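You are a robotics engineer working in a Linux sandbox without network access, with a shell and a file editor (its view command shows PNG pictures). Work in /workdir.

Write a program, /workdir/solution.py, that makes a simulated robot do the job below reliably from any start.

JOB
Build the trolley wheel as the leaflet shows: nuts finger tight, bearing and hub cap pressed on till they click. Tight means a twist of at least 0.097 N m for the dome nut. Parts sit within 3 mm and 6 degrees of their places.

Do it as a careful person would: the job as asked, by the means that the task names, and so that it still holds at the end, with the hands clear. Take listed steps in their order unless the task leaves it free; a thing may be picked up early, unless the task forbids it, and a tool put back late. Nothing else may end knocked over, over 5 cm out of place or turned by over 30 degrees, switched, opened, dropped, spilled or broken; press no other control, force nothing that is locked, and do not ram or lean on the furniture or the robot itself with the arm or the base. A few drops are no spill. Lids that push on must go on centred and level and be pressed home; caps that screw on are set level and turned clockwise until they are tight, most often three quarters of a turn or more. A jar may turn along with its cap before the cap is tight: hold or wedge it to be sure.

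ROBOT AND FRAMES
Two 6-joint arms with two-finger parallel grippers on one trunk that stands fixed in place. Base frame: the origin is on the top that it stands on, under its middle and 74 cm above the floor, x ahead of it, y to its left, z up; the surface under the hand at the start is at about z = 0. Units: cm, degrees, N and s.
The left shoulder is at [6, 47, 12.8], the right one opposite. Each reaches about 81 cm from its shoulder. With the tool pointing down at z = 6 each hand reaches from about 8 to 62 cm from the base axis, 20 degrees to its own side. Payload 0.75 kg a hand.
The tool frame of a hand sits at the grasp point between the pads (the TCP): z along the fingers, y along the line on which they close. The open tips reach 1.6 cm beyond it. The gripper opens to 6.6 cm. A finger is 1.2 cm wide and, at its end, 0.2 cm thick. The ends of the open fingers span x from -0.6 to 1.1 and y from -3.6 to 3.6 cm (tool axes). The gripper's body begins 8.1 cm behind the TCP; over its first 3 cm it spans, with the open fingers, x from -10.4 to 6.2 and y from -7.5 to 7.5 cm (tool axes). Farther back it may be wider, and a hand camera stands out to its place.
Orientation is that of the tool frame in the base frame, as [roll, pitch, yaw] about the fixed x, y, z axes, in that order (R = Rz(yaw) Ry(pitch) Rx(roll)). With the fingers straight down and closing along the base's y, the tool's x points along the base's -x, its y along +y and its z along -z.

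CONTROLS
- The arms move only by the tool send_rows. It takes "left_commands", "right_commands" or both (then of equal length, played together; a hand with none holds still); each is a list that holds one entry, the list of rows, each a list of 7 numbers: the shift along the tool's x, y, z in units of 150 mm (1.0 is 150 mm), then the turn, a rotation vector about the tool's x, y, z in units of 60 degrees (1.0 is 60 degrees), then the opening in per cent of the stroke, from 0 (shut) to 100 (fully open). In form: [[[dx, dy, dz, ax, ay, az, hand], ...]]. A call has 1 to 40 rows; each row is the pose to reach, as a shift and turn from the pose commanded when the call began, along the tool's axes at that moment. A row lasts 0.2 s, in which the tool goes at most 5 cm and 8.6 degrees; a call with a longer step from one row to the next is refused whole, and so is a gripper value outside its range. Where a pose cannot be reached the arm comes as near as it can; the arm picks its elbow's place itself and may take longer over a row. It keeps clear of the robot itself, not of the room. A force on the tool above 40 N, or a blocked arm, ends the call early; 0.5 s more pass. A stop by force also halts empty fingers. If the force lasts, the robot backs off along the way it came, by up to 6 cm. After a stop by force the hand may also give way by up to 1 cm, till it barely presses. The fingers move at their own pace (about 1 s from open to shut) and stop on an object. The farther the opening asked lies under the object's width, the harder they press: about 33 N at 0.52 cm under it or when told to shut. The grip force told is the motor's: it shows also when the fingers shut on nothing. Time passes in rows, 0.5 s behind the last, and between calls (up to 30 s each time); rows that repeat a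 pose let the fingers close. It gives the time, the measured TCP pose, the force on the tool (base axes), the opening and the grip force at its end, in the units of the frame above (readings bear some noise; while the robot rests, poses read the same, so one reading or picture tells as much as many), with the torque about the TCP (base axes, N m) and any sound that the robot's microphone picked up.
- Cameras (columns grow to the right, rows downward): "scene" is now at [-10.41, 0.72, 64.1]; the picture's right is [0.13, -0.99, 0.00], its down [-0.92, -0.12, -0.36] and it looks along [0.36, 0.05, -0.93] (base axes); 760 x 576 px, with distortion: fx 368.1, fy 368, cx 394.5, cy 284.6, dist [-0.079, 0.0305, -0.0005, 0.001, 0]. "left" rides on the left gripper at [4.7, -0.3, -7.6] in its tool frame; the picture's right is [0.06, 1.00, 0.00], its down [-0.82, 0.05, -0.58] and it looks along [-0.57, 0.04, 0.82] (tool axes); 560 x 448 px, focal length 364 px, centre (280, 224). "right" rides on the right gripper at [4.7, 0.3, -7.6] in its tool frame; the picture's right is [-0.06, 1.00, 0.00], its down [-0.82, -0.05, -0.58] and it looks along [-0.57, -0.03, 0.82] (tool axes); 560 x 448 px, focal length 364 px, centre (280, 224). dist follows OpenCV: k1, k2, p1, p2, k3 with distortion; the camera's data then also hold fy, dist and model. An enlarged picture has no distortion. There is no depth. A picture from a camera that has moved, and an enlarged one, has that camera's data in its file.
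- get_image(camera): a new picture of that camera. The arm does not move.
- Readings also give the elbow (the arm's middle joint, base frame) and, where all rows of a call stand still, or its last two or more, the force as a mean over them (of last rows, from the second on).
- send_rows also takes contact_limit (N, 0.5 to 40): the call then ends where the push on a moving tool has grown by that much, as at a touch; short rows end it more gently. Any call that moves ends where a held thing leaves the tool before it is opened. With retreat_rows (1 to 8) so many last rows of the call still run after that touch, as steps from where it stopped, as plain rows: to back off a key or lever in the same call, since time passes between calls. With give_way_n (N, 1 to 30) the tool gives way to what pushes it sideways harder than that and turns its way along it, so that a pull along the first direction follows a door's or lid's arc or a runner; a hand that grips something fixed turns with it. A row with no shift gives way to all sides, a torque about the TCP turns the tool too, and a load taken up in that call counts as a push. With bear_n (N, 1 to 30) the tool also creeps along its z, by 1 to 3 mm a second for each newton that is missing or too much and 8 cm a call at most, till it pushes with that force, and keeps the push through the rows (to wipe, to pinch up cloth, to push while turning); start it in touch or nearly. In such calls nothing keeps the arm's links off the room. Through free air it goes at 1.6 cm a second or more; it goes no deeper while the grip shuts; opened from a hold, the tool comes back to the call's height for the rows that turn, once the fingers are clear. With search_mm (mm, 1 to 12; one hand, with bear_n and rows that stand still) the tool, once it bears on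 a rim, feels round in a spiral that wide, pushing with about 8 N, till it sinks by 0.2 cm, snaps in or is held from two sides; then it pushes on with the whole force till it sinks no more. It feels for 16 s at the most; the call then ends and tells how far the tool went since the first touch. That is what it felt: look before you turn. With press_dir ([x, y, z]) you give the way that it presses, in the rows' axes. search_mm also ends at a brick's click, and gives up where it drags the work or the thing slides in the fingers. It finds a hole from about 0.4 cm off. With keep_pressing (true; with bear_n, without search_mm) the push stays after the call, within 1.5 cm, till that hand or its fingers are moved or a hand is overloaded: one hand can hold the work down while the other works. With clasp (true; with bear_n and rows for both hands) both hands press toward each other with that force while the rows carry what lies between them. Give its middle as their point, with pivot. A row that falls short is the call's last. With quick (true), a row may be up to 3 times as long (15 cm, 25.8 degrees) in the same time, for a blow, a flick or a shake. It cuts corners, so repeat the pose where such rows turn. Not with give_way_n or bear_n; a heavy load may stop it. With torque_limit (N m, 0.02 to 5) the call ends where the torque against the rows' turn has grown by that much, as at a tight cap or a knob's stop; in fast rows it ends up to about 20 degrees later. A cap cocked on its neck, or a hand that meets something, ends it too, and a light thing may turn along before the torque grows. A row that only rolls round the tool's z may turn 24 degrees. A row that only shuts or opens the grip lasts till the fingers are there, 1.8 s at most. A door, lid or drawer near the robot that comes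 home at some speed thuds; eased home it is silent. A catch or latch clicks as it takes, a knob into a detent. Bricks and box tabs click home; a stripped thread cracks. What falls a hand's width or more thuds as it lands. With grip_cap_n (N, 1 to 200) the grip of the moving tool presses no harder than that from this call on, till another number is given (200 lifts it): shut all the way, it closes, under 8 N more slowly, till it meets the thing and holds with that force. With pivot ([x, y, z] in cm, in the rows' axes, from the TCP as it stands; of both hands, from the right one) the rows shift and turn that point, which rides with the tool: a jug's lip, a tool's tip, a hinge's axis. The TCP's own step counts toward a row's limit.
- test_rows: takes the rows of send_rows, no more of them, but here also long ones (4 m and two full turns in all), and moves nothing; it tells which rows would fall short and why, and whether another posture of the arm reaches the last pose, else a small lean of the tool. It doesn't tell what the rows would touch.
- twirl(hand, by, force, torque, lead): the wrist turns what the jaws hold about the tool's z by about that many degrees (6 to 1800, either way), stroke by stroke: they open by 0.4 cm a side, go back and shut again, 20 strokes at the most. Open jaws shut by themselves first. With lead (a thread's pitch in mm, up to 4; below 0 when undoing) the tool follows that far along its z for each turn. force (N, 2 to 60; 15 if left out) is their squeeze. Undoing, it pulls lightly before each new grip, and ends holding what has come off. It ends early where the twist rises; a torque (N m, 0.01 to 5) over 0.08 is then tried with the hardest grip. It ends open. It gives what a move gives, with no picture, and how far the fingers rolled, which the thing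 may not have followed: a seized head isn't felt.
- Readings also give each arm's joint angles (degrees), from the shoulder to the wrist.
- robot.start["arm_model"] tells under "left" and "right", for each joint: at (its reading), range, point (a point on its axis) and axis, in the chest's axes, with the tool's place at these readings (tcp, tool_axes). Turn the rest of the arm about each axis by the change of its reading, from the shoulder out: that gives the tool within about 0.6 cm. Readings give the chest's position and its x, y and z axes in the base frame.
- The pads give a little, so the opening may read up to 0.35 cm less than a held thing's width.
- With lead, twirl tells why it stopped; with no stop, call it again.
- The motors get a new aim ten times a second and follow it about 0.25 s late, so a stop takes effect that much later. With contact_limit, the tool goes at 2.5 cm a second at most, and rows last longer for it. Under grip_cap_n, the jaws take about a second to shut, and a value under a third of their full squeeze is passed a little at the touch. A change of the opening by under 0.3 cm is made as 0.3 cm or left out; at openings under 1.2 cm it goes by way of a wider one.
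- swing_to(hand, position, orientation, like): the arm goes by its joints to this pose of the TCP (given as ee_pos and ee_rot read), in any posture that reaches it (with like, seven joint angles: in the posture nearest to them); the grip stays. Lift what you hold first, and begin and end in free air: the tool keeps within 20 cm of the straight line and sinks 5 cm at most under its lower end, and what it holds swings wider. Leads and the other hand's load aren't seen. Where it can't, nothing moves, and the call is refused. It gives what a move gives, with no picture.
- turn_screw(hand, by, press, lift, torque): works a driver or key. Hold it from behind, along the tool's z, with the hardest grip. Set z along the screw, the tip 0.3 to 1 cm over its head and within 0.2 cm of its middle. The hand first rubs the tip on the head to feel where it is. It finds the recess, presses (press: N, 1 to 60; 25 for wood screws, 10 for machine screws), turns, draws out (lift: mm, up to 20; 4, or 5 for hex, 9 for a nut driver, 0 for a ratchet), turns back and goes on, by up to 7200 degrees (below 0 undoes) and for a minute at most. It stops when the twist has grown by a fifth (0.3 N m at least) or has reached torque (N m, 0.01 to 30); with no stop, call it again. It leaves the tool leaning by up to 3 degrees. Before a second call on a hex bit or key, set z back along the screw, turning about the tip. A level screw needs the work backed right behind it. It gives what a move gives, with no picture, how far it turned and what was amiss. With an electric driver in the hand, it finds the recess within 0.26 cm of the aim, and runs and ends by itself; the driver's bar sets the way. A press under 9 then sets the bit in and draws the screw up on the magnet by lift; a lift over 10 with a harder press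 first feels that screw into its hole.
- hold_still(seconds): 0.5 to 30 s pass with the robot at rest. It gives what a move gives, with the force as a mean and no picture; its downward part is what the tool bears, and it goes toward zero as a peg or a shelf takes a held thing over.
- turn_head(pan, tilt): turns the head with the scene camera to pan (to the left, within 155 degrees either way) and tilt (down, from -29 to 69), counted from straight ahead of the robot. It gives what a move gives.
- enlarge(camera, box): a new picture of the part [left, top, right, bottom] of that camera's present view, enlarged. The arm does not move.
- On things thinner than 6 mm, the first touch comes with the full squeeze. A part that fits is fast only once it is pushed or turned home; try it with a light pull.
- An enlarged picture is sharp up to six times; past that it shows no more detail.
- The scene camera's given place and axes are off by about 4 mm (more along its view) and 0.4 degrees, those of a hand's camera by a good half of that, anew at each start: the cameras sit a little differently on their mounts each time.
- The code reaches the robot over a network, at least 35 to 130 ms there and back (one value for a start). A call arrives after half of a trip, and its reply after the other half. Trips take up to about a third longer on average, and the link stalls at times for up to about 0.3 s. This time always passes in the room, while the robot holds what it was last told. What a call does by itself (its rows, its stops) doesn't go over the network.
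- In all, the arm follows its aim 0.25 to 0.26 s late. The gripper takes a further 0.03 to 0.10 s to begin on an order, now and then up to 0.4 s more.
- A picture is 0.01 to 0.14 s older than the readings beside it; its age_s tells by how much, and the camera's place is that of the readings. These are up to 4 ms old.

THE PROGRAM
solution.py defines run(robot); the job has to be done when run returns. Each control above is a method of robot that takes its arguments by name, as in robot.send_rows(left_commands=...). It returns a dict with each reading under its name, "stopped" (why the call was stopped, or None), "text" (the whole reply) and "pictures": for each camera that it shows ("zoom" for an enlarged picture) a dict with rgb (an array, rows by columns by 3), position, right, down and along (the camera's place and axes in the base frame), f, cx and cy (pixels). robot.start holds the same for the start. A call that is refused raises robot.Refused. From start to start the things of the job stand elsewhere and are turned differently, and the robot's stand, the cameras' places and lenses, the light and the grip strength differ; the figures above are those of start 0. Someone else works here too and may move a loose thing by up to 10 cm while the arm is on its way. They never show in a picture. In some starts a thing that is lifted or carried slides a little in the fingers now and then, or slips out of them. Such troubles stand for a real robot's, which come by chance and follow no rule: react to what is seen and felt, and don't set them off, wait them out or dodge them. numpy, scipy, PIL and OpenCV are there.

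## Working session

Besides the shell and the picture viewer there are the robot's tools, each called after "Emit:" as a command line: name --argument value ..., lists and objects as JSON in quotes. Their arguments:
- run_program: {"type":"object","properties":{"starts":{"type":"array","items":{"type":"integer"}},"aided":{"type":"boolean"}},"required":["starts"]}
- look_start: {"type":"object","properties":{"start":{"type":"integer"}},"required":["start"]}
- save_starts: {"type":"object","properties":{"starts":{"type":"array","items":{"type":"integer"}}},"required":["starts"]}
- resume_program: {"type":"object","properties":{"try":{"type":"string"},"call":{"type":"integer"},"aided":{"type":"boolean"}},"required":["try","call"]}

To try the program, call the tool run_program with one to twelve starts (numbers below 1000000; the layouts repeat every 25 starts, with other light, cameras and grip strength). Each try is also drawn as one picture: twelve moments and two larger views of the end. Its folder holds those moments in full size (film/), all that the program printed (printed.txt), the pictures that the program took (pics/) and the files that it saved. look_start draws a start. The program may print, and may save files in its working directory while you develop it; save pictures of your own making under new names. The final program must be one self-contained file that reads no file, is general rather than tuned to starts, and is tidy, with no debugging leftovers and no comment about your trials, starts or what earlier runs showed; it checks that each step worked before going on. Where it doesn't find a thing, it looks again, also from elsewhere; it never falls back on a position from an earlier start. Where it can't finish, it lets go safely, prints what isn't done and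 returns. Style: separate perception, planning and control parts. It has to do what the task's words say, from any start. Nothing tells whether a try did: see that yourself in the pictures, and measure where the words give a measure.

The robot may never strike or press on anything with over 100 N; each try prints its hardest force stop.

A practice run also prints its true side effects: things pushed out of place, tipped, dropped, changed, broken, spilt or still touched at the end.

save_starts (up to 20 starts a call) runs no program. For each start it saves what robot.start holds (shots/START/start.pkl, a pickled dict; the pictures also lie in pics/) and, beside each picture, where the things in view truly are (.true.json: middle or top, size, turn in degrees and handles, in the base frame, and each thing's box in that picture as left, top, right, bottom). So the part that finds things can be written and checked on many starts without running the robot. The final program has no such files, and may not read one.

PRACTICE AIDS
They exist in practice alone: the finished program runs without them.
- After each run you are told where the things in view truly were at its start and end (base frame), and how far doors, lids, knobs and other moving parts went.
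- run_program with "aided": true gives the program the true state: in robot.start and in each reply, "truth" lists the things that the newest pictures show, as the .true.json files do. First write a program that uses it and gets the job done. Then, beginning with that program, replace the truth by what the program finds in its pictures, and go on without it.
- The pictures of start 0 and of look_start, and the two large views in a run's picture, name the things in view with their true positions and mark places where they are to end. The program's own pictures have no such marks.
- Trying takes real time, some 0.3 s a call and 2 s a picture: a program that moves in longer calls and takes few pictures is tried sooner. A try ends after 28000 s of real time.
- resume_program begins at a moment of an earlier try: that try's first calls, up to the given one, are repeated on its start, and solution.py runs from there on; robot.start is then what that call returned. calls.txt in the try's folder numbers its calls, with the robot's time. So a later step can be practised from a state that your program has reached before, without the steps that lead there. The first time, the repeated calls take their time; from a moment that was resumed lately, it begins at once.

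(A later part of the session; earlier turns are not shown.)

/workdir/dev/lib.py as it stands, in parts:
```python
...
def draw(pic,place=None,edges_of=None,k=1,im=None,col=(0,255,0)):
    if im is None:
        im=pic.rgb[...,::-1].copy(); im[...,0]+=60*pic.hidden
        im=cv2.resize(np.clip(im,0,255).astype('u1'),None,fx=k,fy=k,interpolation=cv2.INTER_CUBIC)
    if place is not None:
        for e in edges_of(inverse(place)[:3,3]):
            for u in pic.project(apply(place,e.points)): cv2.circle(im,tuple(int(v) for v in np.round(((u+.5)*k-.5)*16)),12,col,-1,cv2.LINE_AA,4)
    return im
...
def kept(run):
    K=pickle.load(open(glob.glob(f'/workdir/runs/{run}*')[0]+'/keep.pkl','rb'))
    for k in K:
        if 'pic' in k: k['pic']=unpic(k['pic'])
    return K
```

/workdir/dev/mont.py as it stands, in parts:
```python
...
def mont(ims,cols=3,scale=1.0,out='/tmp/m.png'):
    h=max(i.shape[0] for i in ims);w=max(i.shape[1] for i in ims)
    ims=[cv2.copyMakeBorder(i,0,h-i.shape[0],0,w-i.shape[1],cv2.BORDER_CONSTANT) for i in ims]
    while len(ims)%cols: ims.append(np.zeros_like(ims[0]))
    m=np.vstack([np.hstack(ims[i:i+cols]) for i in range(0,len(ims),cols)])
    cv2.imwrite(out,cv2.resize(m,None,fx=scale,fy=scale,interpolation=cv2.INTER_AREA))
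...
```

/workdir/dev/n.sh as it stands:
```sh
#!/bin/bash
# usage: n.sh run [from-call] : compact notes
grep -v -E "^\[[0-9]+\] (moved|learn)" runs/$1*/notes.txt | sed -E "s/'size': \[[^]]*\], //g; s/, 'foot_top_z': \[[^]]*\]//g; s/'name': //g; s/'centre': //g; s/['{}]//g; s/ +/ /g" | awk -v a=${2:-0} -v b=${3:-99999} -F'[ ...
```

```bash
cd /workdir && for d in runs/028_start* runs/029_start*; do echo "== $d"; W=150 dev/n.sh $(basename $d) | grep -E "=====.*(bearing|cap)|set on|started|height (bearing|hub)" | sed -E 's/\(true, array//' | head -14 | awk '/=====/{if(++n>1)exit} {print}' | cut -c1-120; done 2>&1 | head -150
```

```text
== runs/028_start25
[645] ===== the bearing
[690] set on [-0.02 -0.01 -0.52 0. -0. 0. ] ([0.1, 0.1, 6.9]), 0)
[691] started [-0.03 -0.02 -0.53 0. -0. 0.01] ([0.1, 0.1, 6.8]), 0)
[692] started [-0.07 -0.07 -0.64 0. -0. 0.01] ([0. , 0. , 6.7]), 1)
[699] height bearing 0.76 104 0.08 0.02
[723] height bearing 0.8 109 -0.04 0.01
== runs/028_start26
[623] ===== the bearing
[648] set on [-0.11 -0. -0.44 -0. -0. 0. ] ([0. , 0. , 6.9]), 1)
[649] started [-0.1 0.01 -0.46 -0. -0. 0. ] ([0. , 0. , 6.9]), 0)
[650] started [-0.04 0.03 -0.59 -0. -0. 0. ] ([0. , 0. , 6.8]), 4)
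[657] height bearing 0.29 40 0.66 0.03
[661] height bearing 0.28 38 0.54 0.11
[666] height bearing 0.28 38 0.54 0.1
== runs/028_start27
[609] ===== the bearing
[643] set on [ 0.01 -0. -0.59 0. -0. -0. ] ([0. , 0. , 6.8]), 0)
[644] started [ 0.02 -0.01 -0.72 -0. -0. -0. ] ([0. , 0. , 6.7]), 0)
[645] started [ 0.02 -0.01 -0.72 -0. -0. -0. ] ([0. , 0. , 6.7]), 0)
[652] height bearing 0.76 103 0.1 0.02
[670] height bearing 0.75 102 0.0 0.0
== runs/028_start28
[655] ===== the bearing
[686] set on [-0.01 0.01 -0.65 -0. 0. -0. ] ([0. , 0. , 6.6]), 1)
[687] started [-0.01 0.01 -0.66 -0. 0. -0. ] ([0. , 0. , 6.6]), 1)
[688] started [-0.01 0.01 -0.66 0. 0. -0. ] ([0. , 0. , 6.6]), 1)
[695] height bearing 0.82 111 0.1 0.02
[712] height bearing 0.85 115 0.0 0.0
== runs/028_start29
[558] ===== the bearing
[592] set on [ 0.05 -0.01 -0.64 0. -0. -0. ] ([ 0. , -0.1, 6.8]), 0)
[593] started [ 0.05 -0.01 -0.64 0. -0. -0. ] ([ 0. , -0.1, 6.8]), 0)
[594] started [ 0.05 -0.01 -0.64 0. -0. -0. ] ([ 0. , -0.1, 6.8]), 0)
[601] height bearing 0.85 116 0.14 0.01
[618] height bearing 0.85 115 0.04 0.01
== runs/028_start30
[552] ===== the bearing
[591] set on [-0.02 0.05 -0.34 0. -0. -0. ] ([0. , 0.2, 6.9]), 0)
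[592] started [-0.01 -0.03 -0.46 0. -0. -0. ] ([0. , 0.1, 6.8]), 3)
[593] started [ 0.01 -0.1 -0.61 -0. 0. -0. ] ([0. , 0. , 6.7]), 3)
[600] height bearing 0.74 101 0.1 0.02
[620] height bearing 0.78 106 0.04 0.01
== runs/028_start31
[760] ===== the bearing
[798] set on [-0.04 0.05 -0.62 0. 0. 0. ] ([-0.1, 0. , 6.7]), 0)
[799] started [-0.03 0.04 -0.69 0.01 0. 0. ] ([-0.1, 0.1, 6.6]), 0)
[800] started [-0.03 0.03 -0.7 0.01 -0. 0. ] ([-0.1, 0.1, 6.6]), 0)
[810] height bearing 0.82 112 0.18 0.01
[828] height bearing 0.85 116 0.02 0.01
== runs/028_start32
[570] ===== the bearing
[604] set on [-0.02 -0.07 -0.71 -0. 0. -0. ] ([0.1, 0. , 6.6]), 1)
[605] started [-0.02 -0.06 -0.71 -0. 0. -0. ] ([0.1, 0. , 6.6]), 1)
[606] started [-0.02 -0.06 -0.71 -0. 0. -0. ] ([0.1, 0. , 6.6]), 1)
[613] height bearing 0.76 103 0.12 0.02
[632] height bearing 0.78 106 0.0 0.0
== runs/028_start33
[555] ===== the bearing
[601] set on [ 0.02 -0.01 -0.57 0. -0. -0. ] ([ 0.1, -0.1, 6.9]), 0)
[602] started [ 0.01 -0.01 -0.62 0. -0. -0. ] ([ 0.1, -0.1, 6.9]), 0)
[603] started [-0.04 -0.03 -0.68 0. 0. -0. ] ([ 0.1, -0.1, 6.8]), 1)
[610] height bearing 0.76 103 0.14 0.01
[632] height bearing 0.81 110 0.0 0.01
== runs/028_start34
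== runs/028_start35
[541] ===== the bearing
== runs/028_start36
[696] ===== the bearing
[720] set on [ 0. 0.05 -0.58 -0. -0. 0. ] ([0.1, 0.1, 6.8]), 5)
[721] started [ 0.01 0.02 -0.62 -0.01 -0. -0. ] ([0.1, 0.1, 6.8]), 5)
[722] started [ 0. 0.03 -0.62 -0. -0. -0. ] ([0.1, 0.1, 6.8]), 5)
[729] height bearing 0.21 29 0.72 0.06
[733] height bearing 0.26 36 0.42 0.11
[738] height bearing 0.29 39 0.64 0.1
== runs/029_start50
[174] ===== bearing offset 0.14 0
[225] set on [ 0.07 0.06 -0.48 0. -0. -0. ] ([-0.1, -0.1, 6.8]), 0)
[226] started [ 0.05 0.05 -0.61 0.01 -0. -0. ] ([-0.1, 0. , 6.7]), 2)
[227] started [ 0.05 0.05 -0.63 0.01 -0. -0. ] ([-0.1, 0. , 6.7]), 2)
[234] height bearing 0.76 104 0.04 0.0 0.13
[260] height bearing 0.77 105 -0.04 0.0 0.15
== runs/029_start51
[170] ===== bearing offset 0.14 135
[209] set on [-0. -0.01 -0.4 -0. -0. -0. ] ([ 0.1, -0.2, 7. ]), 0)
[210] started [-0. -0.01 -0.4 -0. -0. -0. ] ([ 0.1, -0.2, 7. ]), 0)
[211] started [-0. 0. -0.39 -0. -0. -0. ] ([ 0.1, -0.2, 7. ]), 0)
[218] height bearing 0.83 113 0.14 0.08 18.95
[242] height bearing 0.83 113 0.14 0.07 18.7
[269] height bearing 0.83 113 0.16 0.09 18.76
[279] height bearing 0.88 120 -0.18 0.07 19.04
[306] height bearing 0.86 117 -0.12 0.08 18.99
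[337] height bearing 0.88 119 -0.12 0.08 19.18
[347] height bearing 0.79 107 0.24 0.07 19.07
[377] height bearing 0.78 106 0.24 0.07 18.94
[399] height bearing 0.76 104 0.26 0.07 18.82
[409] height bearing 0.83 113 0.14 0.07 18.53
== runs/029_start53
[207] ===== bearing offset 0.26 180
[244] set on [ 0.07 0.05 -0.44 -0. -0. 0. ] ([0. , 0.3, 7. ]), 3)
[245] started [ 0.07 0.02 -0.55 -0. -0. 0. ] ([0. , 0.3, 6.9]), 9)
[246] started [ 0.07 0.02 -0.55 -0. -0. 0. ] ([-0.1, 0.3, 6.9]), 9)
[253] height bearing 0.85 115 0.18 0.09 22.22
[276] height bearing 0.79 108 0.08 0.01 0.08
[296] height bearing 0.83 113 -0.02 0.0 0.06
== runs/029_start54
[114] ===== bearing offset 0.14 0
[145] set on [-0.03 -0.03 -0.41 -0.01 -0. 0. ] ([0. , 0. , 6.9]), 0)
[146] started [-0.02 -0.02 -0.41 -0.01 -0. 0. ] ([0. , 0. , 6.9]), 0)
[147] started [-0.04 0.02 -0.55 0. 0. 0. ] ([0. , 0.1, 6.8]), 4)
[154] height bearing 0.87 118 0.1 0.01 0.07
[172] height bearing 0.84 114 -0.02 0.01 0.06
== runs/029_start55
[147] ===== bearing offset 0.2 0
[180] set on [-0.01 -0.05 -0.38 0.01 0. 0. ] ([ 0. , -0.3, 7. ]), 3)
[181] started [-0.01 -0.06 -0.42 0. 0. 0. ] ([ 0. , -0.2, 6.9]), 6)
[182] started [ 0. -0.05 -0.46 0. -0. -0. ] ([ 0. , -0.2, 6.9]), 7)
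[189] height bearing 0.27 37 0.74 0.09 12.48
[193] height bearing 0.26 36 0.64 0.07 12.75
[198] height bearing 0.44 60 0.48 0.08 17.11
[217] height bearing 0.82 112 0.0 0.0 0.12
== runs/029_start56
[162] ===== bearing offset 0.14 45
[201] set on [-0.01 -0. -0.36 0. -0. -0. ] ([-0.1, -0.1, 7. ]), 0)
[202] started [-0. -0. -0.37 0. -0. -0. ] ([-0.1, -0.1, 7. ]), 0)
[203] started [ 0.01 -0.01 -0.5 -0. 0. -0. ] ([-0.1, -0.1, 6.9]), 4)
[210] height bearing 0.26 36 0.66 0.04 14.01
[214] height bearing 0.43 59 0.4 0.09 14.9
[232] height bearing 0.72 98 0.04 0.0 0.25
== runs/029_start58
[119] ===== bearing offset 0.2 135
[180] set on [ 0.17 0.04 -0.43 0. -0.01 -0. ] ([-0.1, 0.1, 6.9]), 1)
[181] started [ 0.16 0.04 -0.44 0. -0.01 -0.01] ([-0.1, 0.1, 6.9]), 1)
[182] started [ 0.15 0.04 -0.44 0. -0.01 -0.01] ([-0.1, 0. , 6.9]), 1)
[189] height bearing 0.87 118 0.26 0.07 16.58
[208] height bearing 0.86 117 0.0 0.0 0.02
== runs/029_start60
[128] ===== bearing offset 0.26 135
[194] set on [ 0.05 0.04 -0.4 -0. 0. 0. ] ([-0.1, 0.2, 7. ]), 0)
[195] started [ 0.07 -0.01 -0.55 0. 0. -0. ] ([-0.1, 0.1, 6.9]), 7)
[196] started [ 0.14 -0.08 -0.64 -0. 0. -0. ] ([0. , 0.1, 6.8]), 8)
[203] height bearing 0.76 103 0.14 0.02 0.25
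[226] height bearing 0.8 109 0.0 0.01 0.03
== runs/029_start61
[138] ===== bearing offset 0.14 270
[177] set on [-0.06 -0.02 -0.37 -0. -0. -0. ] ([-0.2, 0. , 7. ]), 0)
[178] started [-0.06 -0.02 -0.37 -0. -0. -0. ] ([-0.2, 0. , 7. ]), 0)
[179] started [-0.01 0.02 -0.47 0. 0. -0. ] ([-0.2, 0. , 7. ]), 2)
[186] height bearing 0.32 44 0.6 0.18 15.47
[190] height bearing 0.3 41 0.82 0.01 15.13
```

```bash
cd /workdir && cat src/d_find.py && cat dev/lib.py && cat dev/build.py
```

```text
# ======================================================================================
# Perception: finding parts
# ======================================================================================
TABLE = np.array([(x, y, 0.0) for x in range(-10, 45, 2) for y in range(-54, 55, 2)])


def correlate(view, seen, template):
    """How well a template (NaN: any value) matches the seen part of a view, at each place."""
    used = np.isfinite(template).astype(np.float32)
    pattern = np.nan_to_num(template)
    seen = seen.astype(np.float32)
    view = (view - view.mean()) * seen

    def slide(image, kernel):
        return cv2.filter2D(image, -1, kernel, borderType=cv2.BORDER_CONSTANT)

    count = np.maximum(slide(seen, used), 1)
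    view_sum, pattern_sum = slide(view, used), slide(seen, pattern)
    view_spread = np.maximum(slide(view * view, used) - view_sum ** 2 / count, 0) + 50 * count
    pattern_spread = np.maximum(slide(seen, pattern * pattern) - pattern_sum ** 2 / count, 0) + 1e-3 * count
    score = (slide(view, pattern) - view_sum * pattern_sum / count) / np.sqrt(view_spread * pattern_spread)
    return score * (count > 0.7 * used.sum())


def marks_in(picture, mark):
    """(score, point) for the places over the table where a picture shows a mark."""
    area = TABLE[picture.shows(picture.pixels(TABLE + mark.height * UP))]
    if not len(area):
        return []
    x, y = np.meshgrid(*(np.arange(low - 3, high + 3, mark.step) for low, high in zip(area.min(0)[:2], area.max(0)[:2])))
    grid = np.stack([x, y, np.full_like(x, mark.height)], -1)
    pixels = picture.pixels(grid)
    score = correlate(sample(picture.channel(mark.channel), pixels), picture.shows(pixels), mark.template)
    peaks = (score > mark.least) & (score == cv2.dilate(score, np.ones(mark.template.shape, np.uint8)))
    return list(zip(score[peaks], grid[peaks]))


def tiles_of(picture):
    """Overlapping boxes of a picture that, enlarged, show the table finely enough for the small parts."""
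    area = TABLE[picture.shows(picture.pixels(TABLE))]
    if not len(area):
        return []
    pixels, whole = picture.pixels(area), np.array([picture.width, picture.height])
    distance = np.median(np.linalg.norm(area - picture.camera[:3, 3], axis=1))
    size = whole / np.clip(distance / picture.focal[0] / 0.05, 1.5, 6)
    cells = np.unique((pixels - pixels.min(0)) // (0.8 * size), axis=0)
    middles = np.clip(pixels.min(0) + (cells + 0.5) * 0.8 * size, size / 2, whole - size / 2)
    return [[int(value) for value in np.r_[middle - size / 2, middle + size / 2]] for middle in middles]


def spot_parts(look, wanted, posts):
    """Where parts seem to stand in a camera's view, the likeliest first. `look` takes a picture of a box or of
    the whole, `wanted` tells how many of each kind are sought, and what lies on `posts` is passed over."""
    whole = look()
    tiles = [] if all(kind.large for kind in wanted) else [look(box) for box in tiles_of(whole)]
    posts, spots = list(posts), {kind: [] for kind in wanted}
    for kind in sorted(wanted, key=lambda kind: -kind.mark.step if kind is not NUT else 0):
        marks = [mark for picture in ([whole] if kind.large else tiles) for mark in marks_in(picture, kind.mark)]
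        for score, point in sorted(marks, key=lambda mark: -mark[0]):
            ray = along_rays(point, whole.camera[:3, 3], np.arange(0, 7, 0.5)[:, None])
            if len(spots[kind]) < wanted[kind] and clearance(point[None] if kind.large else ray, posts) > 0:
                note("spotted", kind.name, score, point)
                spots[kind].append(point * [1, 1, 0])
                posts += kind.posts_at(point, 0.8)
    keep(picture=whole, tag="survey")
    return spots


def locate(picture, kind, guess, spread, tilt=0.3):
    """Fits a part that is within `spread` cm and `tilt` degrees of the pose `guess`. Gives None if it is not there."""
    starts = [(guess, spread if kind.large else 0.4)]
    if not kind.large:
        starts += [(standing(point * [1, 1, 0] + kind.level * UP), 0.4) for _, point in marks_in(picture, kind.mark)
                   if flat_distance(point, guess[:3, 3]) < spread]
    sizes = (1,) if kind is NUT else (0.94, 1, 1.06)  # a nut's edges are too faint to tell its distance
    yaws, fits = np.arange(0, max(kind.symmetry, 1), 6), []
    for start, reach in starts:
        place = inverse(picture.camera) @ start
        leeway = (0.5, 0.5, 0.25 if kind is NUT else 0.12 * place[2, 3], tilt, tilt, 6 if kind.symmetry else 0.01)
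        for rough in sweep_edges(picture, place, kind.edges, (reach, reach), kind.grain, yaws, sizes)[:3]:
            fits += [fit_edges(picture, rough, kind.edges, leeway, 2.5 * kind.grain, tolerance) for tolerance in (0.25, 0.6)]
    fit = max(fits, key=lambda fit: fit.count)
    note("locate", kind.name, fit.share, fit.count, fit.pose[:3, 3], yaw_of(fit.pose), tilt_of(fit.pose))
    keep(picture=picture, tag=kind.name, kind=kind.edges.__name__, guess=guess, place=fit.place, spread=spread, tilt=tilt)
    return fit if fit.share > kind.good and fit.count > 15 else None


def refine(picture, kind, guess):
    """Fits a large part that is within a few millimetres of the pose `guess`. Gives None if it is not there."""
    place = inverse(picture.camera) @ guess
    starts = [place] + sweep_edges(picture, place, kind.edges, (0.6, 0.6), kind.grain / 2)
    fit = max((fit_edges(picture, start, kind.edges, (0.3, 0.3, 0.1, 0.3, 0.3, 0.7), 0.3, tolerance)
               for start in starts for tolerance in (0.25, 0.6)), key=lambda fit: fit.count)
    note("refine", fit.share, fit.count, difference(fit.pose, guess) * [1, 1, 1, 57, 57, 57])
    keep(picture=picture, tag="closely", kind=kind.edges.__name__, guess=guess, place=fit.place)
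    return fit if fit.share > 0.35 and fit.count > 20 else None


def locate_held(picture, kind, guess):
    """Fits a small part that the fingers hold along its y, so that it can only have slid or tipped in its x-z plane."""
    edges, tips, leeway = kind.edges, (0, -8, 8), (0.2, 0.03, 0.2, 0.2, 6.0, 0.1)
    if kind is NUT:
        edges, tips, leeway = nut_top_edges, (0,), (0.2, 0.02, 0.05, 0.2, 0.2, 0.1)
    fits = []
    for tip in tips:
        place = inverse(picture.camera) @ guess @ pose(rotation=turn_y(tip))
        rough, = sweep_edges(picture, place, edges, (0.06, 0.6), kind.grain / 2)
        fits += [fit_edges(picture, rough, edges, leeway, 2.5 * kind.grain, tolerance) for tolerance in (0.25, 0.6)]
    fit = max(fits, key=lambda fit: fit.count)
    note("locate held", kind.name, fit.share, fit.count, difference(inverse(guess) @ fit.pose, np.eye(4)) * [1, 1, 1, 57, 57, 57])
    keep(picture=picture, tag="held " + kind.name, kind=edges.__name__, guess=guess, place=fit.place)
    return fit if fit.share > 0.7 * kind.good else None


def locate_over_seat(picture, kind, seat, most):
    """The pose of a small part that stands up to `most` over its seat; None if it is not on the seat's axis.
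    The bearing and the cap may be cocked."""
    edges, top = TOPS[kind]
    eye, cocked = picture.camera[:3, 3], kind in (BEARING, CAP)
    leeway = (0.3, 0.3, 0.5, *[8 if cocked else 0.3] * 2, 6 if kind.symmetry else 0.01)
    fits = []
    for lean in [0 * UP] + list(np.radians(12) * spokes(6)) * cocked:
        place = inverse(picture.camera) @ raised(seat, most / 2) @ pose(rotation=turn(lean))
        rough = sweep_edges(picture, place, edges, (0.15 + 0.15 * most, 0.15 + 0.35 * most), kind.grain,
                            np.arange(0, kind.symmetry + 1, 6))
        fits += [fit_edges(picture, each, edges, leeway, 2.5 * kind.grain) for each in rough[:3]]
    fit = max(fits, key=lambda fit: fit.count)
    heights = np.arange(-0.6, most + 0.6, 0.02)
    ray = along_rays(apply(fit.pose, top * UP), eye, seat[2, 3] + top + heights[:, None])
    aside = np.linalg.norm(ray[:, :2] - seat[:2, 3], axis=1)
    note("height", kind.name, fit.share, fit.count, heights[aside.argmin()], aside.min(), tilt_of(fit.pose))
    keep(picture=picture, tag="seated " + kind.name, kind=edges.__name__, guess=seat, place=fit.place)
    if fit.share < 0.38 or aside.min() > 0.2 + 0.01 * tilt_of(fit.pose):
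        return None
    return pose(seat[:3, 3] + heights[aside.argmin()] * UP, fit.pose[:3, :3])


import glob,pickle,sys
for _f in sorted(glob.glob('/workdir/src/[a-y]_*.py')): exec(compile(open(_f).read(),_f,'exec'))
sys.path.insert(0,'/workdir/dev')
from mont import mont
np.set_printoptions(precision=2,suppress=True,linewidth=170)
def draw(pic,place=None,edges_of=None,k=1,im=None,col=(0,255,0)):
    if im is None:
        im=pic.rgb[...,::-1].copy(); im[...,0]+=60*pic.hidden
        im=cv2.resize(np.clip(im,0,255).astype('u1'),None,fx=k,fy=k,interpolation=cv2.INTER_CUBIC)
    if place is not None:
        for e in edges_of(inverse(place)[:3,3]):
            for u in pic.project(apply(place,e.points)): cv2.circle(im,tuple(int(v) for v in np.round(((u+.5)*k-.5)*16)),12,col,-1,cv2.LINE_AA,4)
    return im
def toolpose(r,h): return pose(r[h+'_ee_pos'],Rotation.from_euler('xyz',r[h+'_ee_rot'],degrees=True).as_matrix())
def plot(x,y,c=None,title='',W=560,H=150,line=True):
    x,y=np.asarray(x,float),np.asarray(y,float); im=np.full((H,W,3),255,'u1'); lo,hi=y.min(),y.max()+1e-6
    px=45+(x-x.min())/(np.ptp(x)+1e-9)*(W-55); py=H-10-(y-lo)/(hi-lo)*(H-22)
    for v in np.linspace(lo,hi,4):
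        yy=int(H-10-(v-lo)/(hi-lo)*(H-22)); cv2.line(im,(45,yy),(W,yy),(220,220,220)); cv2.putText(im,f'{v:.2f}',(0,yy+4),0,.4,(0,0,0))
    if line: cv2.polylines(im,[np.c_[px,py].astype('i4')],False,(150,150,150))
    for i in range(len(x)): cv2.circle(im,(int(px[i]),int(py[i])),3,(0,0,0) if c is None else c[i],-1)
    cv2.putText(im,title+f' [{x.min():.1f}..{x.max():.1f}]',(60,10),0,.4,(0,100,0)); return im
def note(*a): pass
def keep(**k): pass
def unpic(d):
    p=Picture.__new__(Picture); p.rgb=d['rgb'].astype('f4'); p.height,p.width=p.rgb.shape[:2]; p.focal=d['focal'];p.centre=d['centre'];p.camera=d['camera'];p.dist=d['dist'];p._channels={}
    p.hidden=np.unpackbits(d['hidden'])[:p.height*p.width].reshape(p.height,p.width).astype('f4'); return p
def kept(run):
    K=pickle.load(open(glob.glob(f'/workdir/runs/{run}*')[0]+'/keep.pkl','rb'))
    for k in K:
        if 'pic' in k: k['pic']=unpic(k['pic'])
    return K
import glob,sys,re,pickle,zlib,base64
src=''.join(open(f).read() for f in sorted(glob.glob('/workdir/src/[a-y]_*.py')))
mode=sys.argv[1]
if mode=='final':
    src=''.join(l for l in src.splitlines(True) if not re.match(r'\s*(note|keep)\(',l)).rstrip()+'\n'
else:
    src+=open('/workdir/dev/z_dev.py').read()
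    if len(sys.argv)>2:
        st,ck=pickle.load(open(glob.glob(f'/workdir/runs/{sys.argv[2]}*')[0]+'/ck.pkl','rb')); n=int(sys.argv[3])
        src+='CHECKPOINT=%r\n'%base64.b64encode(zlib.compress(pickle.dumps((st,ck[n],n))))
    if mode!='dev': src+=open('/workdir/dev/xa.py').read()+open(mode).read()
    else: src+='experiment=run\n'
    src+='\ndef run(robot): devrun(robot,experiment)\n'
compile(src,'solution.py','exec'); open('/workdir/solution.py','w').write(src)
```

```bash
cd /workdir && cat src/b_edges.py
```

```text
# ======================================================================================
# Perception: pictures and edge fitting
# ======================================================================================
class Picture:
    """One picture with its camera. `camera` is the camera's pose in the base frame."""

    def __init__(self, data):
        self.rgb = np.asarray(data["rgb"], np.float32)
        self.height, self.width = self.rgb.shape[:2]
        self.focal = np.array([data["f"], data.get("fy", data["f"])], float)
        self.centre = np.array([data["cx"], data["cy"]], float) - 0.5
        self.dist = data.get("dist")
        u, _, v = np.linalg.svd(np.c_[data["right"], data["down"], data["along"]])
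        self.camera = pose(data["position"], u @ v)
        self.hidden = np.zeros((self.height, self.width), np.float32)
        self._channels = {}

    def project(self, points):
        """Pixels of points given in the camera's frame."""
        depth = np.maximum(points[..., 2:], 0.5)
        xy = np.clip(points[..., :2] / depth, -3, 3)
        if self.dist is not None:
            k1, k2, p1, p2, k3 = self.dist
            x, y = xy[..., 0], xy[..., 1]
            r2 = x * x + y * y
            gain = 1 + r2 * (k1 + r2 * (k2 + r2 * k3))
            xy = np.stack([x * gain + 2 * p1 * x * y + p2 * (r2 + 2 * x * x),
                           y * gain + p1 * (r2 + 2 * y * y) + 2 * p2 * x * y], -1)
        return xy * self.focal + self.centre

    def pixels(self, points):
        """Pixels of points given in the base frame."""
        return self.project(apply(inverse(self.camera), points))

    def shows(self, pixels, margin=1.0):
        u, v = pixels[..., 0], pixels[..., 1]
        inside = (u > margin) & (u < self.width - 1 - margin) & (v > margin) & (v < self.height - 1 - margin)
        return inside & (sample(self.hidden, pixels) < 0.01)

    def box_round(self, point, radius):
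        """The box to enlarge so as to show `radius` cm round a point; None if that takes the whole view."""
        size = np.array([self.width, self.height])
        depth = max(apply(inverse(self.camera), point)[2], 1.0)
        half = size / self.height * max(1.15 * radius * self.focal[0] / depth, self.height / 10)
        if half[1] > 0.45 * self.height:
            return None
        middle = np.clip(self.pixels(point), half, size - half)
        return [int(value) for value in np.r_[middle - half, middle + half]]

    def hide(self, points):
        """Marks the outline of points in the camera's frame as blocked from view."""
        hull = cv2.convexHull(self.project(points).astype(np.float32))
        cv2.fillConvexPoly(self.hidden, np.round(hull).astype(np.int32), 1.0)

    def hide_part(self, kind, part):
        """Marks a small part, at a pose in the base frame, as blocked from view."""
        ring = (kind.posts[0][0] + 0.15) * spokes(16)
        self.hide(apply(inverse(self.camera) @ part, np.r_[ring - 0.1 * UP, ring + kind.height * UP]))

    def channel(self, name):
        if name not in self._channels:
            r, g, b = cv2.split(cv2.GaussianBlur(self.rgb, (0, 0), 0.7))
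            self._channels[name] = {
                "R": lambda: r,
                "grey": lambda: (r + g + b) / 3,
                "red": lambda: r - (g + b) / 2,
                "yellow": lambda: (r + g) / 2 - b,
                "blue": lambda: 60 * np.log((b + 8) / (r + 8)),
                "colour": lambda: np.maximum(b - 0.6 * r, r - 0.6 * b),
                "log": lambda: 100 * np.log((r + g + b) / 3 + 20),
            }[name]()
        return self._channels[name]

    def slopes(self, name, blur, border):
        """The gradient of a channel, blurred by some pixels, inside a border of zeros."""
        image = cv2.GaussianBlur(self.channel(name), (0, 0), 0.6 * blur)
        slope = np.dstack([cv2.Sobel(image, -1, 1, 0), cv2.Sobel(image, -1, 0, 1)]) * blur / 3
        slope[cv2.dilate(self.hidden, np.ones((3, 3))) > 0] = 0
        return np.pad(slope, ((border, border), (border, border), (0, 0)))


def sample(image, pixels):
    shape = pixels.shape[:-1]
    grid = np.asarray(pixels, np.float32).reshape(-1, shape[-1], 2)
    values = cv2.remap(image, grid[..., 0], grid[..., 1], cv2.INTER_LINEAR, borderMode=cv2.BORDER_REPLICATE)
    return values.reshape(shape + image.shape[2:])


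class Edge:
    """Points along an edge of a part. `sign` tells whether `channel` rises (1) or falls (-1)
    towards `outward`; 0 takes either."""

    def __init__(self, points, along, outward, channel, sign, weight=1.0):
        self.points, self.along, self.outward = points, along, outward
        self.channel, self.sign, self.weight = channel, sign, weight

    def only(self, keep):
        return Edge(self.points[keep], self.along[keep], self.outward[keep], self.channel, self.sign, self.weight)


def circle(centre, radius, channel, sign, count=32, weight=1.0):
    out = spokes(count)
    return Edge(np.asarray(centre) + radius * out, np.cross(UP, out), out, channel, sign, weight)


def outline(eye, profile, channel, sign, count=96, weight=1.0):
    """The silhouette of a turned part with a convex (radius, height) profile, seen from `eye`."""
    out = spokes(count)
    radius, height = np.asarray(profile, float).T
    slope = (radius - (out @ eye)[:, None]) / np.maximum(eye[2] - height, 0.1)
    pick = slope.argmax(1)
    points = out * radius[pick, None] + UP * height[pick, None]
    return Edge(points, np.cross(UP, out), out, channel, sign, weight)


def segment(start, end, outward, channel, sign, count=8, weight=1.0):
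    start, end = np.asarray(start, float), np.asarray(end, float)
    share = ((np.arange(count) + 0.5) / count)[:, None]
    along = (end - start) / np.linalg.norm(end - start)
    return Edge(start + share * (end - start), np.tile(along, (count, 1)), np.tile(outward, (count, 1)),
                channel, sign, weight)


def edge_in_picture(picture, place, edge):
    """The pixels of an edge's points, and the outward normals there."""
    if not len(edge.points):
        return np.zeros((0, 2)), np.zeros((0, 2))
    pixels = picture.project(apply(place, edge.points))
    along = picture.project(apply(place, edge.points + 0.01 * edge.along)) - pixels
    outward = picture.project(apply(place, edge.points + 0.01 * edge.outward)) - pixels
    normal = along[:, ::-1] * [1, -1] / (np.linalg.norm(along, axis=1, keepdims=True) + 1e-9)
    return pixels, normal * np.sign((normal * outward).sum(1, keepdims=True))


def match_edge(picture, place, edge, reach):
    """Looks across an edge, `reach` pixels each way, for where the picture has it.
    Gives the points in view, their pixels as found, the normals and the edge's contrast there."""
    pixels, normal = edge_in_picture(picture, place, edge)
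    offsets = np.arange(-reach - 1.0, reach + 1.01, 0.5)
    line = pixels[:, None] + offsets[:, None] * normal[:, None]
    side = normal[:, None, ::-1] * [1, -1]
    image = picture.channel(edge.channel)
    values = (sample(image, line - side) + sample(image, line) + sample(image, line + side)) / 3
    rise = values[:, 2:] - values[:, :-2]
    rise = rise * edge.sign if edge.sign else np.abs(rise)
    peak = (rise[:, 1:-1] >= rise[:, 2:]) & (rise[:, 1:-1] >= rise[:, :-2])
    merit = np.where(peak, rise[:, 1:-1], 0) * (1 - 0.5 * (offsets[2:-2] / (reach + 0.5)) ** 2)
    best = merit.argmax(1) + 1
    rows = np.arange(len(best))
    before, top, after = rise[rows, best - 1], rise[rows, best], rise[rows, best + 1]
    shift = offsets[best + 1] + 0.25 * np.clip((before - after) / np.minimum(before - 2 * top + after, -1e-6), -2, 2)
    found = pixels + shift[:, None] * normal
    seen = picture.shows(pixels, 2) & picture.shows(found, 2)
    contrast = np.where(merit.max(1) > 0, top, 0)
    return edge.points[seen], found[seen], normal[seen], contrast[seen]


class Fit:
    """A part as fitted in a picture: `place` is its pose in the camera's frame, `share` the part
    of its edge points in view that were found, `count` their number."""

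    def __init__(self, picture, place, share, count):
        self.picture, self.place, self.share, self.count = picture, place, share, count

    @property
    def pose(self):
        return self.picture.camera @ self.place


def fit_edges(picture, guess, edges_of, leeway, reach, tolerance=0.25, faint=3.0):
    """Refines the pose `guess` (camera frame) of a part whose edges, for an eye at some point in the
    part's frame, are given by `edges_of`. `leeway` is how far the guess may be off along and about
    the part's axes (cm, degrees); `reach` is how far edges are first sought (cm), and those that lie beyond
    the share `tolerance` of that count less."""
    leeway = np.r_[leeway[:3], np.radians(leeway[3:])]
    scale = picture.focal[0] / np.linalg.norm(guess[:3, 3])
    reaches = [max(2.0, reach * scale)]
    while reaches[-1] > 2.0:
        reaches.append(max(2.0, reaches[-1] * 0.6))
    step, share, count = np.zeros(6), 0.0, 0
    for pixels in [reaches[0]] + reaches + [2.0]:
        place = guess @ nudge(step)
        edges = [edge for edge in edges_of(inverse(place)[:3, 3]) if len(edge.points)]
        matches = [match_edge(picture, place, edge, round(pixels)) for edge in edges]
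        if sum(len(match[0]) for match in matches) < 12:
            return Fit(picture, place, 0.0, 0)
        points, found, normal, contrast = (np.concatenate(column) for column in zip(*matches))
        trust = np.concatenate([edge.weight * np.clip(match[3] / (3 * faint), 0, 1) * (match[3] > faint)
                                for edge, match in zip(edges, matches)])

        def misses(at):
            return ((picture.project(apply(guess @ nudge(at), points)) - found) * normal).sum(1)

        for _ in range(4):
            miss = misses(step)
            slope = np.stack([(misses(step + 1e-4 * axis) - miss) / 1e-4 for axis in np.eye(6)], 1)
            weight = trust / (1 + (miss / max(0.5, tolerance * (pixels - 2) + 0.5)) ** 2) ** 2 / (0.5 * pixels) ** 2
            step = step - np.linalg.solve(slope.T @ (weight[:, None] * slope) + np.diag(leeway ** -2),
                                          slope.T @ (weight * miss) + step / leeway ** 2)
        good = (np.abs(misses(step)) < 1.0) & (contrast > faint)
        share, count = float(good.mean()), int(good.sum())
    return Fit(picture, guess @ nudge(step), share, count)


def sweep_edges(picture, guess, edges_of, spread, grain, yaws=(0,), sizes=(1.0,), strong=25.0):
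    """Slides a part's edges over the picture in steps of `grain`, up to `spread` (cm across, cm up and down)
    from the pose `guess` (camera frame), at several yaws and distances. Gives the poses found, the best first."""
    scale = picture.focal[0] / guess[2, 3]
    stride = max(1, round(grain * scale))
    shifts = np.arange(-int(max(spread) * scale / stride), int(max(spread) * scale / stride) + 1) * stride
    allowed = np.outer(np.abs(shifts) <= spread[1] * scale, np.abs(shifts) <= spread[0] * scale)
    slopes, results = {}, []
    for yaw in yaws:
        for size in sizes:
            place = pose(guess[:3, 3] / size, guess[:3, :3] @ turn_z(yaw))
            total, weights = np.zeros((len(shifts),) * 2, np.float32), 1e-9
            for edge in edges_of(inverse(place)[:3, 3]):
                if edge.channel not in slopes:
                    slopes[edge.channel] = picture.slopes(edge.channel, stride, shifts[-1] + 1)
                for pixel, normal in zip(*edge_in_picture(picture, place, edge)):
                    column, row = np.round(pixel).astype(int) + 1
                    if 0 < column <= picture.width and 0 < row <= picture.height:
                        window = slopes[edge.channel][row::stride, column::stride][:len(shifts), :len(shifts)]
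                        rise, skew = window @ normal, np.abs(window @ [normal[1], -normal[0]])
                        rise = (rise * edge.sign if edge.sign else np.abs(rise)) - skew
                        total += edge.weight * np.clip(rise / strong, 0, 1) ** 0.5
                    weights += edge.weight
            row, column = np.unravel_index(np.where(allowed, total, -1).argmax(), total.shape)
            moved = place[:3, 3] + np.r_[[shifts[column], shifts[row]] / picture.focal * place[2, 3], 0]
            results.append((total[row, column] / weights, pose(moved, place[:3, :3])))
    return [place for _, place in sorted(results, key=lambda result: -result[0])]
```

```bash
cd /workdir
cat dev/z_dev.py dev/xa.py; cat > /tmp/c1.py <<'E'
import sys; sys.path.insert(0,'/workdir/dev')
from lib import *
ims=[]
for run in ('029_start55','029_start56','029_start61','029_start51','028_start26','028_start36'):
    K=[k for k in kept(run) if k.get('tag')=='seated bearing']
    for k in K[:2]:
        ims.append(draw(k['pic'],k['place'],bearing_edges))
mont(ims,4)
E
python3 /tmp/c1.py; cat dev/mont.py
```

```text
import pickle,time,traceback,base64,zlib,copy
np.set_printoptions(precision=2,suppress=True,linewidth=200)
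_LOG=[None,None,0]
def note(*a):
    if _LOG[0]: print(f'[{_LOG[2]}]',*[round(float(x),2) if isinstance(x,(float,np.floating)) else x for x in a],file=_LOG[0],flush=True)
_KEEP=[]; _CK={}; _B=[None]
def keep(**k):
    if 'picture' in k:
        p=k.pop('picture'); k['pic']=dict(rgb=p.rgb.astype('u1'),focal=p.focal,centre=p.centre,camera=p.camera.copy(),dist=p.dist,hidden=np.packbits(p.hidden>0))
    k['call']=_LOG[2]; _KEEP.append(k)
def _kinds(): return {k:v for k,v in globals().items() if isinstance(v,Kind)}
def _enc(x,b):
    if isinstance(x,Kind): return ('K',[k for k,v in _kinds().items() if v is x][0])
    if isinstance(x,Arm): return ('A',x.side)
    if isinstance(x,Load): return ('L',_enc(vars(x),b))
    if isinstance(x,dict): return {_enc(k,b):_enc(v,b) for k,v in x.items()}
    if isinstance(x,list): return [_enc(v,b) for v in x]
    return copy.deepcopy(x)
def _dec(x,b):
    if isinstance(x,tuple) and len(x)==2 and isinstance(x[0],str) and x[0]=='K': return _kinds()[x[1]]
    if isinstance(x,tuple) and len(x)==2 and isinstance(x[0],str) and x[0]=='A': return b.arms[x[1]=='right']
    if isinstance(x,tuple) and len(x)==2 and isinstance(x[0],str) and x[0]=='L': return Load(**_dec(x[1],b))
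    if isinstance(x,dict): return {_dec(k,b):_dec(v,b) for k,v in x.items()}
    if isinstance(x,list): return [_dec(v,b) for v in x]
    return x
def _snap():
    b=_B[0]
    if b is None or not hasattr(b,'shunned'): return
    _CK[_LOG[2]]=dict(b=_enc({k:v for k,v in vars(b).items() if k not in('robot','arms')},b),
        arms=[(_enc({k:v for k,v in vars(a).items() if k not in('robot','chain','lens','calibration','reply')},b),_enc({k:v for k,v in vars(a.calibration).items() if k!='chain'},b)) for a in b.arms])
_init=Builder.__init__
def _init2(s,r): _B[0]=s; _init(s,r)
Builder.__init__=_init2
def resumed(robot):
    st,ck,call=pickle.loads(zlib.decompress(base64.b64decode(CHECKPOINT))); now=robot.start
    for p in st['pictures'].values(): p['rgb']=np.zeros(p['rgb'],'u1')
    robot.start=st; b=Builder(robot); vars(b).update(_dec(ck['b'],b)); _LOG[2]=call
    for a,(x,c) in zip(b.arms,ck['arms']): vars(a).update(_dec(x,b)); vars(a.calibration).update(c)
    r=robot.hold_still(seconds=.5)
    for a in b.arms: a.read(r)
    return b
class Spy:
    def __init__(s,r): s._r=r; s.start=r.start; s.Refused=r.Refused; s.truth=r.start.get('truth')
    def __getattr__(s,n):
        f=getattr(s._r,n)
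        def g(**k):
            _snap()
            try: r=f(**k)
            except s.Refused as e: note('REFUSED',n,e); raise
            _LOG[2]+=1
            if r.get('truth'): s.truth=r['truth']
            extra=[l for l in r['text'].split('\n') if not l.startswith(('clock','left_','right_','chest','head pan','left joints','right joints','taken','every row','stops so far')) and 'times; it has' not in l]
            if extra and n!='test_rows': note('TEXT',n,{a:b for a,b in k.items() if 'commands' not in a and a not in('position','like','orientation')},extra)
            return r
        return g
def truth(robot,name): return [t for t in (robot.truth or []) if t['name']==name]
TRUE={'dome nut':'dome nut','spacer tube':'spacer tube','bearing':'wheel bearing','hub cap':'hub cap'}
def true_miss(robot,kind,spot):
    w=truth(robot,'studded rim half') or truth(robot,'outer rim half'); p=truth(robot,TRUE[kind.name])
    if not w or not p: return None
    c=np.array(w[0]['centre'])*[1,1,0]; r=np.hypot(*spot[:2])
    goals=[c+r*direction(w[0]['yaw']+90*k) for k in range(4)]
    t=max(p,key=lambda t:t['centre'][2]); d=min((np.array(t['centre'])-g for g in goals),key=lambda d:np.hypot(*d[:2]))
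    return 'true',d,t['tilt']
def true_nut(robot,anchor):
    w=truth(robot,'studded rim half'); p=truth(robot,'dome nut')
    if not w or not p: return None
    t=min(p,key=lambda t:flat_distance(t['centre'],anchor[:3,3]))
    return 'nut',t['centre'],t['tilt'],'rel',round(wrap(t['yaw']-w[0]['yaw'])),'wheel',w[0]['centre'][:2],w[0]['yaw']
def devrun(robot,f):
    _LOG[0]=open('notes.txt','w'); t=time.time(); spy=Spy(robot)
    try: f(spy)
    except Exception: note(traceback.format_exc()); print(traceback.format_exc()[-200:])
    note('real',time.time()-t,'cpu',time.process_time()); _snap()
    st=dict(spy.start); st.pop('truth',0); st['pictures']={k:dict(p,rgb=p['rgb'].shape) for k,p in st['pictures'].items()}
    pickle.dump(_KEEP,open('keep.pkl','wb')); pickle.dump((st,_CK),open('ck.pkl','wb'))
import sys,cv2,numpy as np
def mont(ims,cols=3,scale=1.0,out='/tmp/m.png'):
    h=max(i.shape[0] for i in ims);w=max(i.shape[1] for i in ims)
    ims=[cv2.copyMakeBorder(i,0,h-i.shape[0],0,w-i.shape[1],cv2.BORDER_CONSTANT) for i in ims]
    while len(ims)%cols: ims.append(np.zeros_like(ims[0]))
    m=np.vstack([np.hstack(ims[i:i+cols]) for i in range(0,len(ims),cols)])
    cv2.imwrite(out,cv2.resize(m,None,fx=scale,fy=scale,interpolation=cv2.INTER_AREA))
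if __name__=='__main__':
    ims=[]
    for f in sys.argv[3:]:
        i=cv2.imread(f); cv2.putText(i,f.split('/')[-1][:-4],(5,20),0,0.7,(0,255,0),2); ims.append(i)
    mont(ims,int(sys.argv[1]),float(sys.argv[2]))
```

```bash
cd /workdir && python3 -c "
import cv2;m=cv2.imread('/tmp/m.png');print(m.shape);cv2.imwrite('/tmp/m.png',cv2.resize(m,None,fx=.62,fy=.62,interpolation=cv2.INTER_AREA))"
```

```text
(1344, 2240, 3)
```

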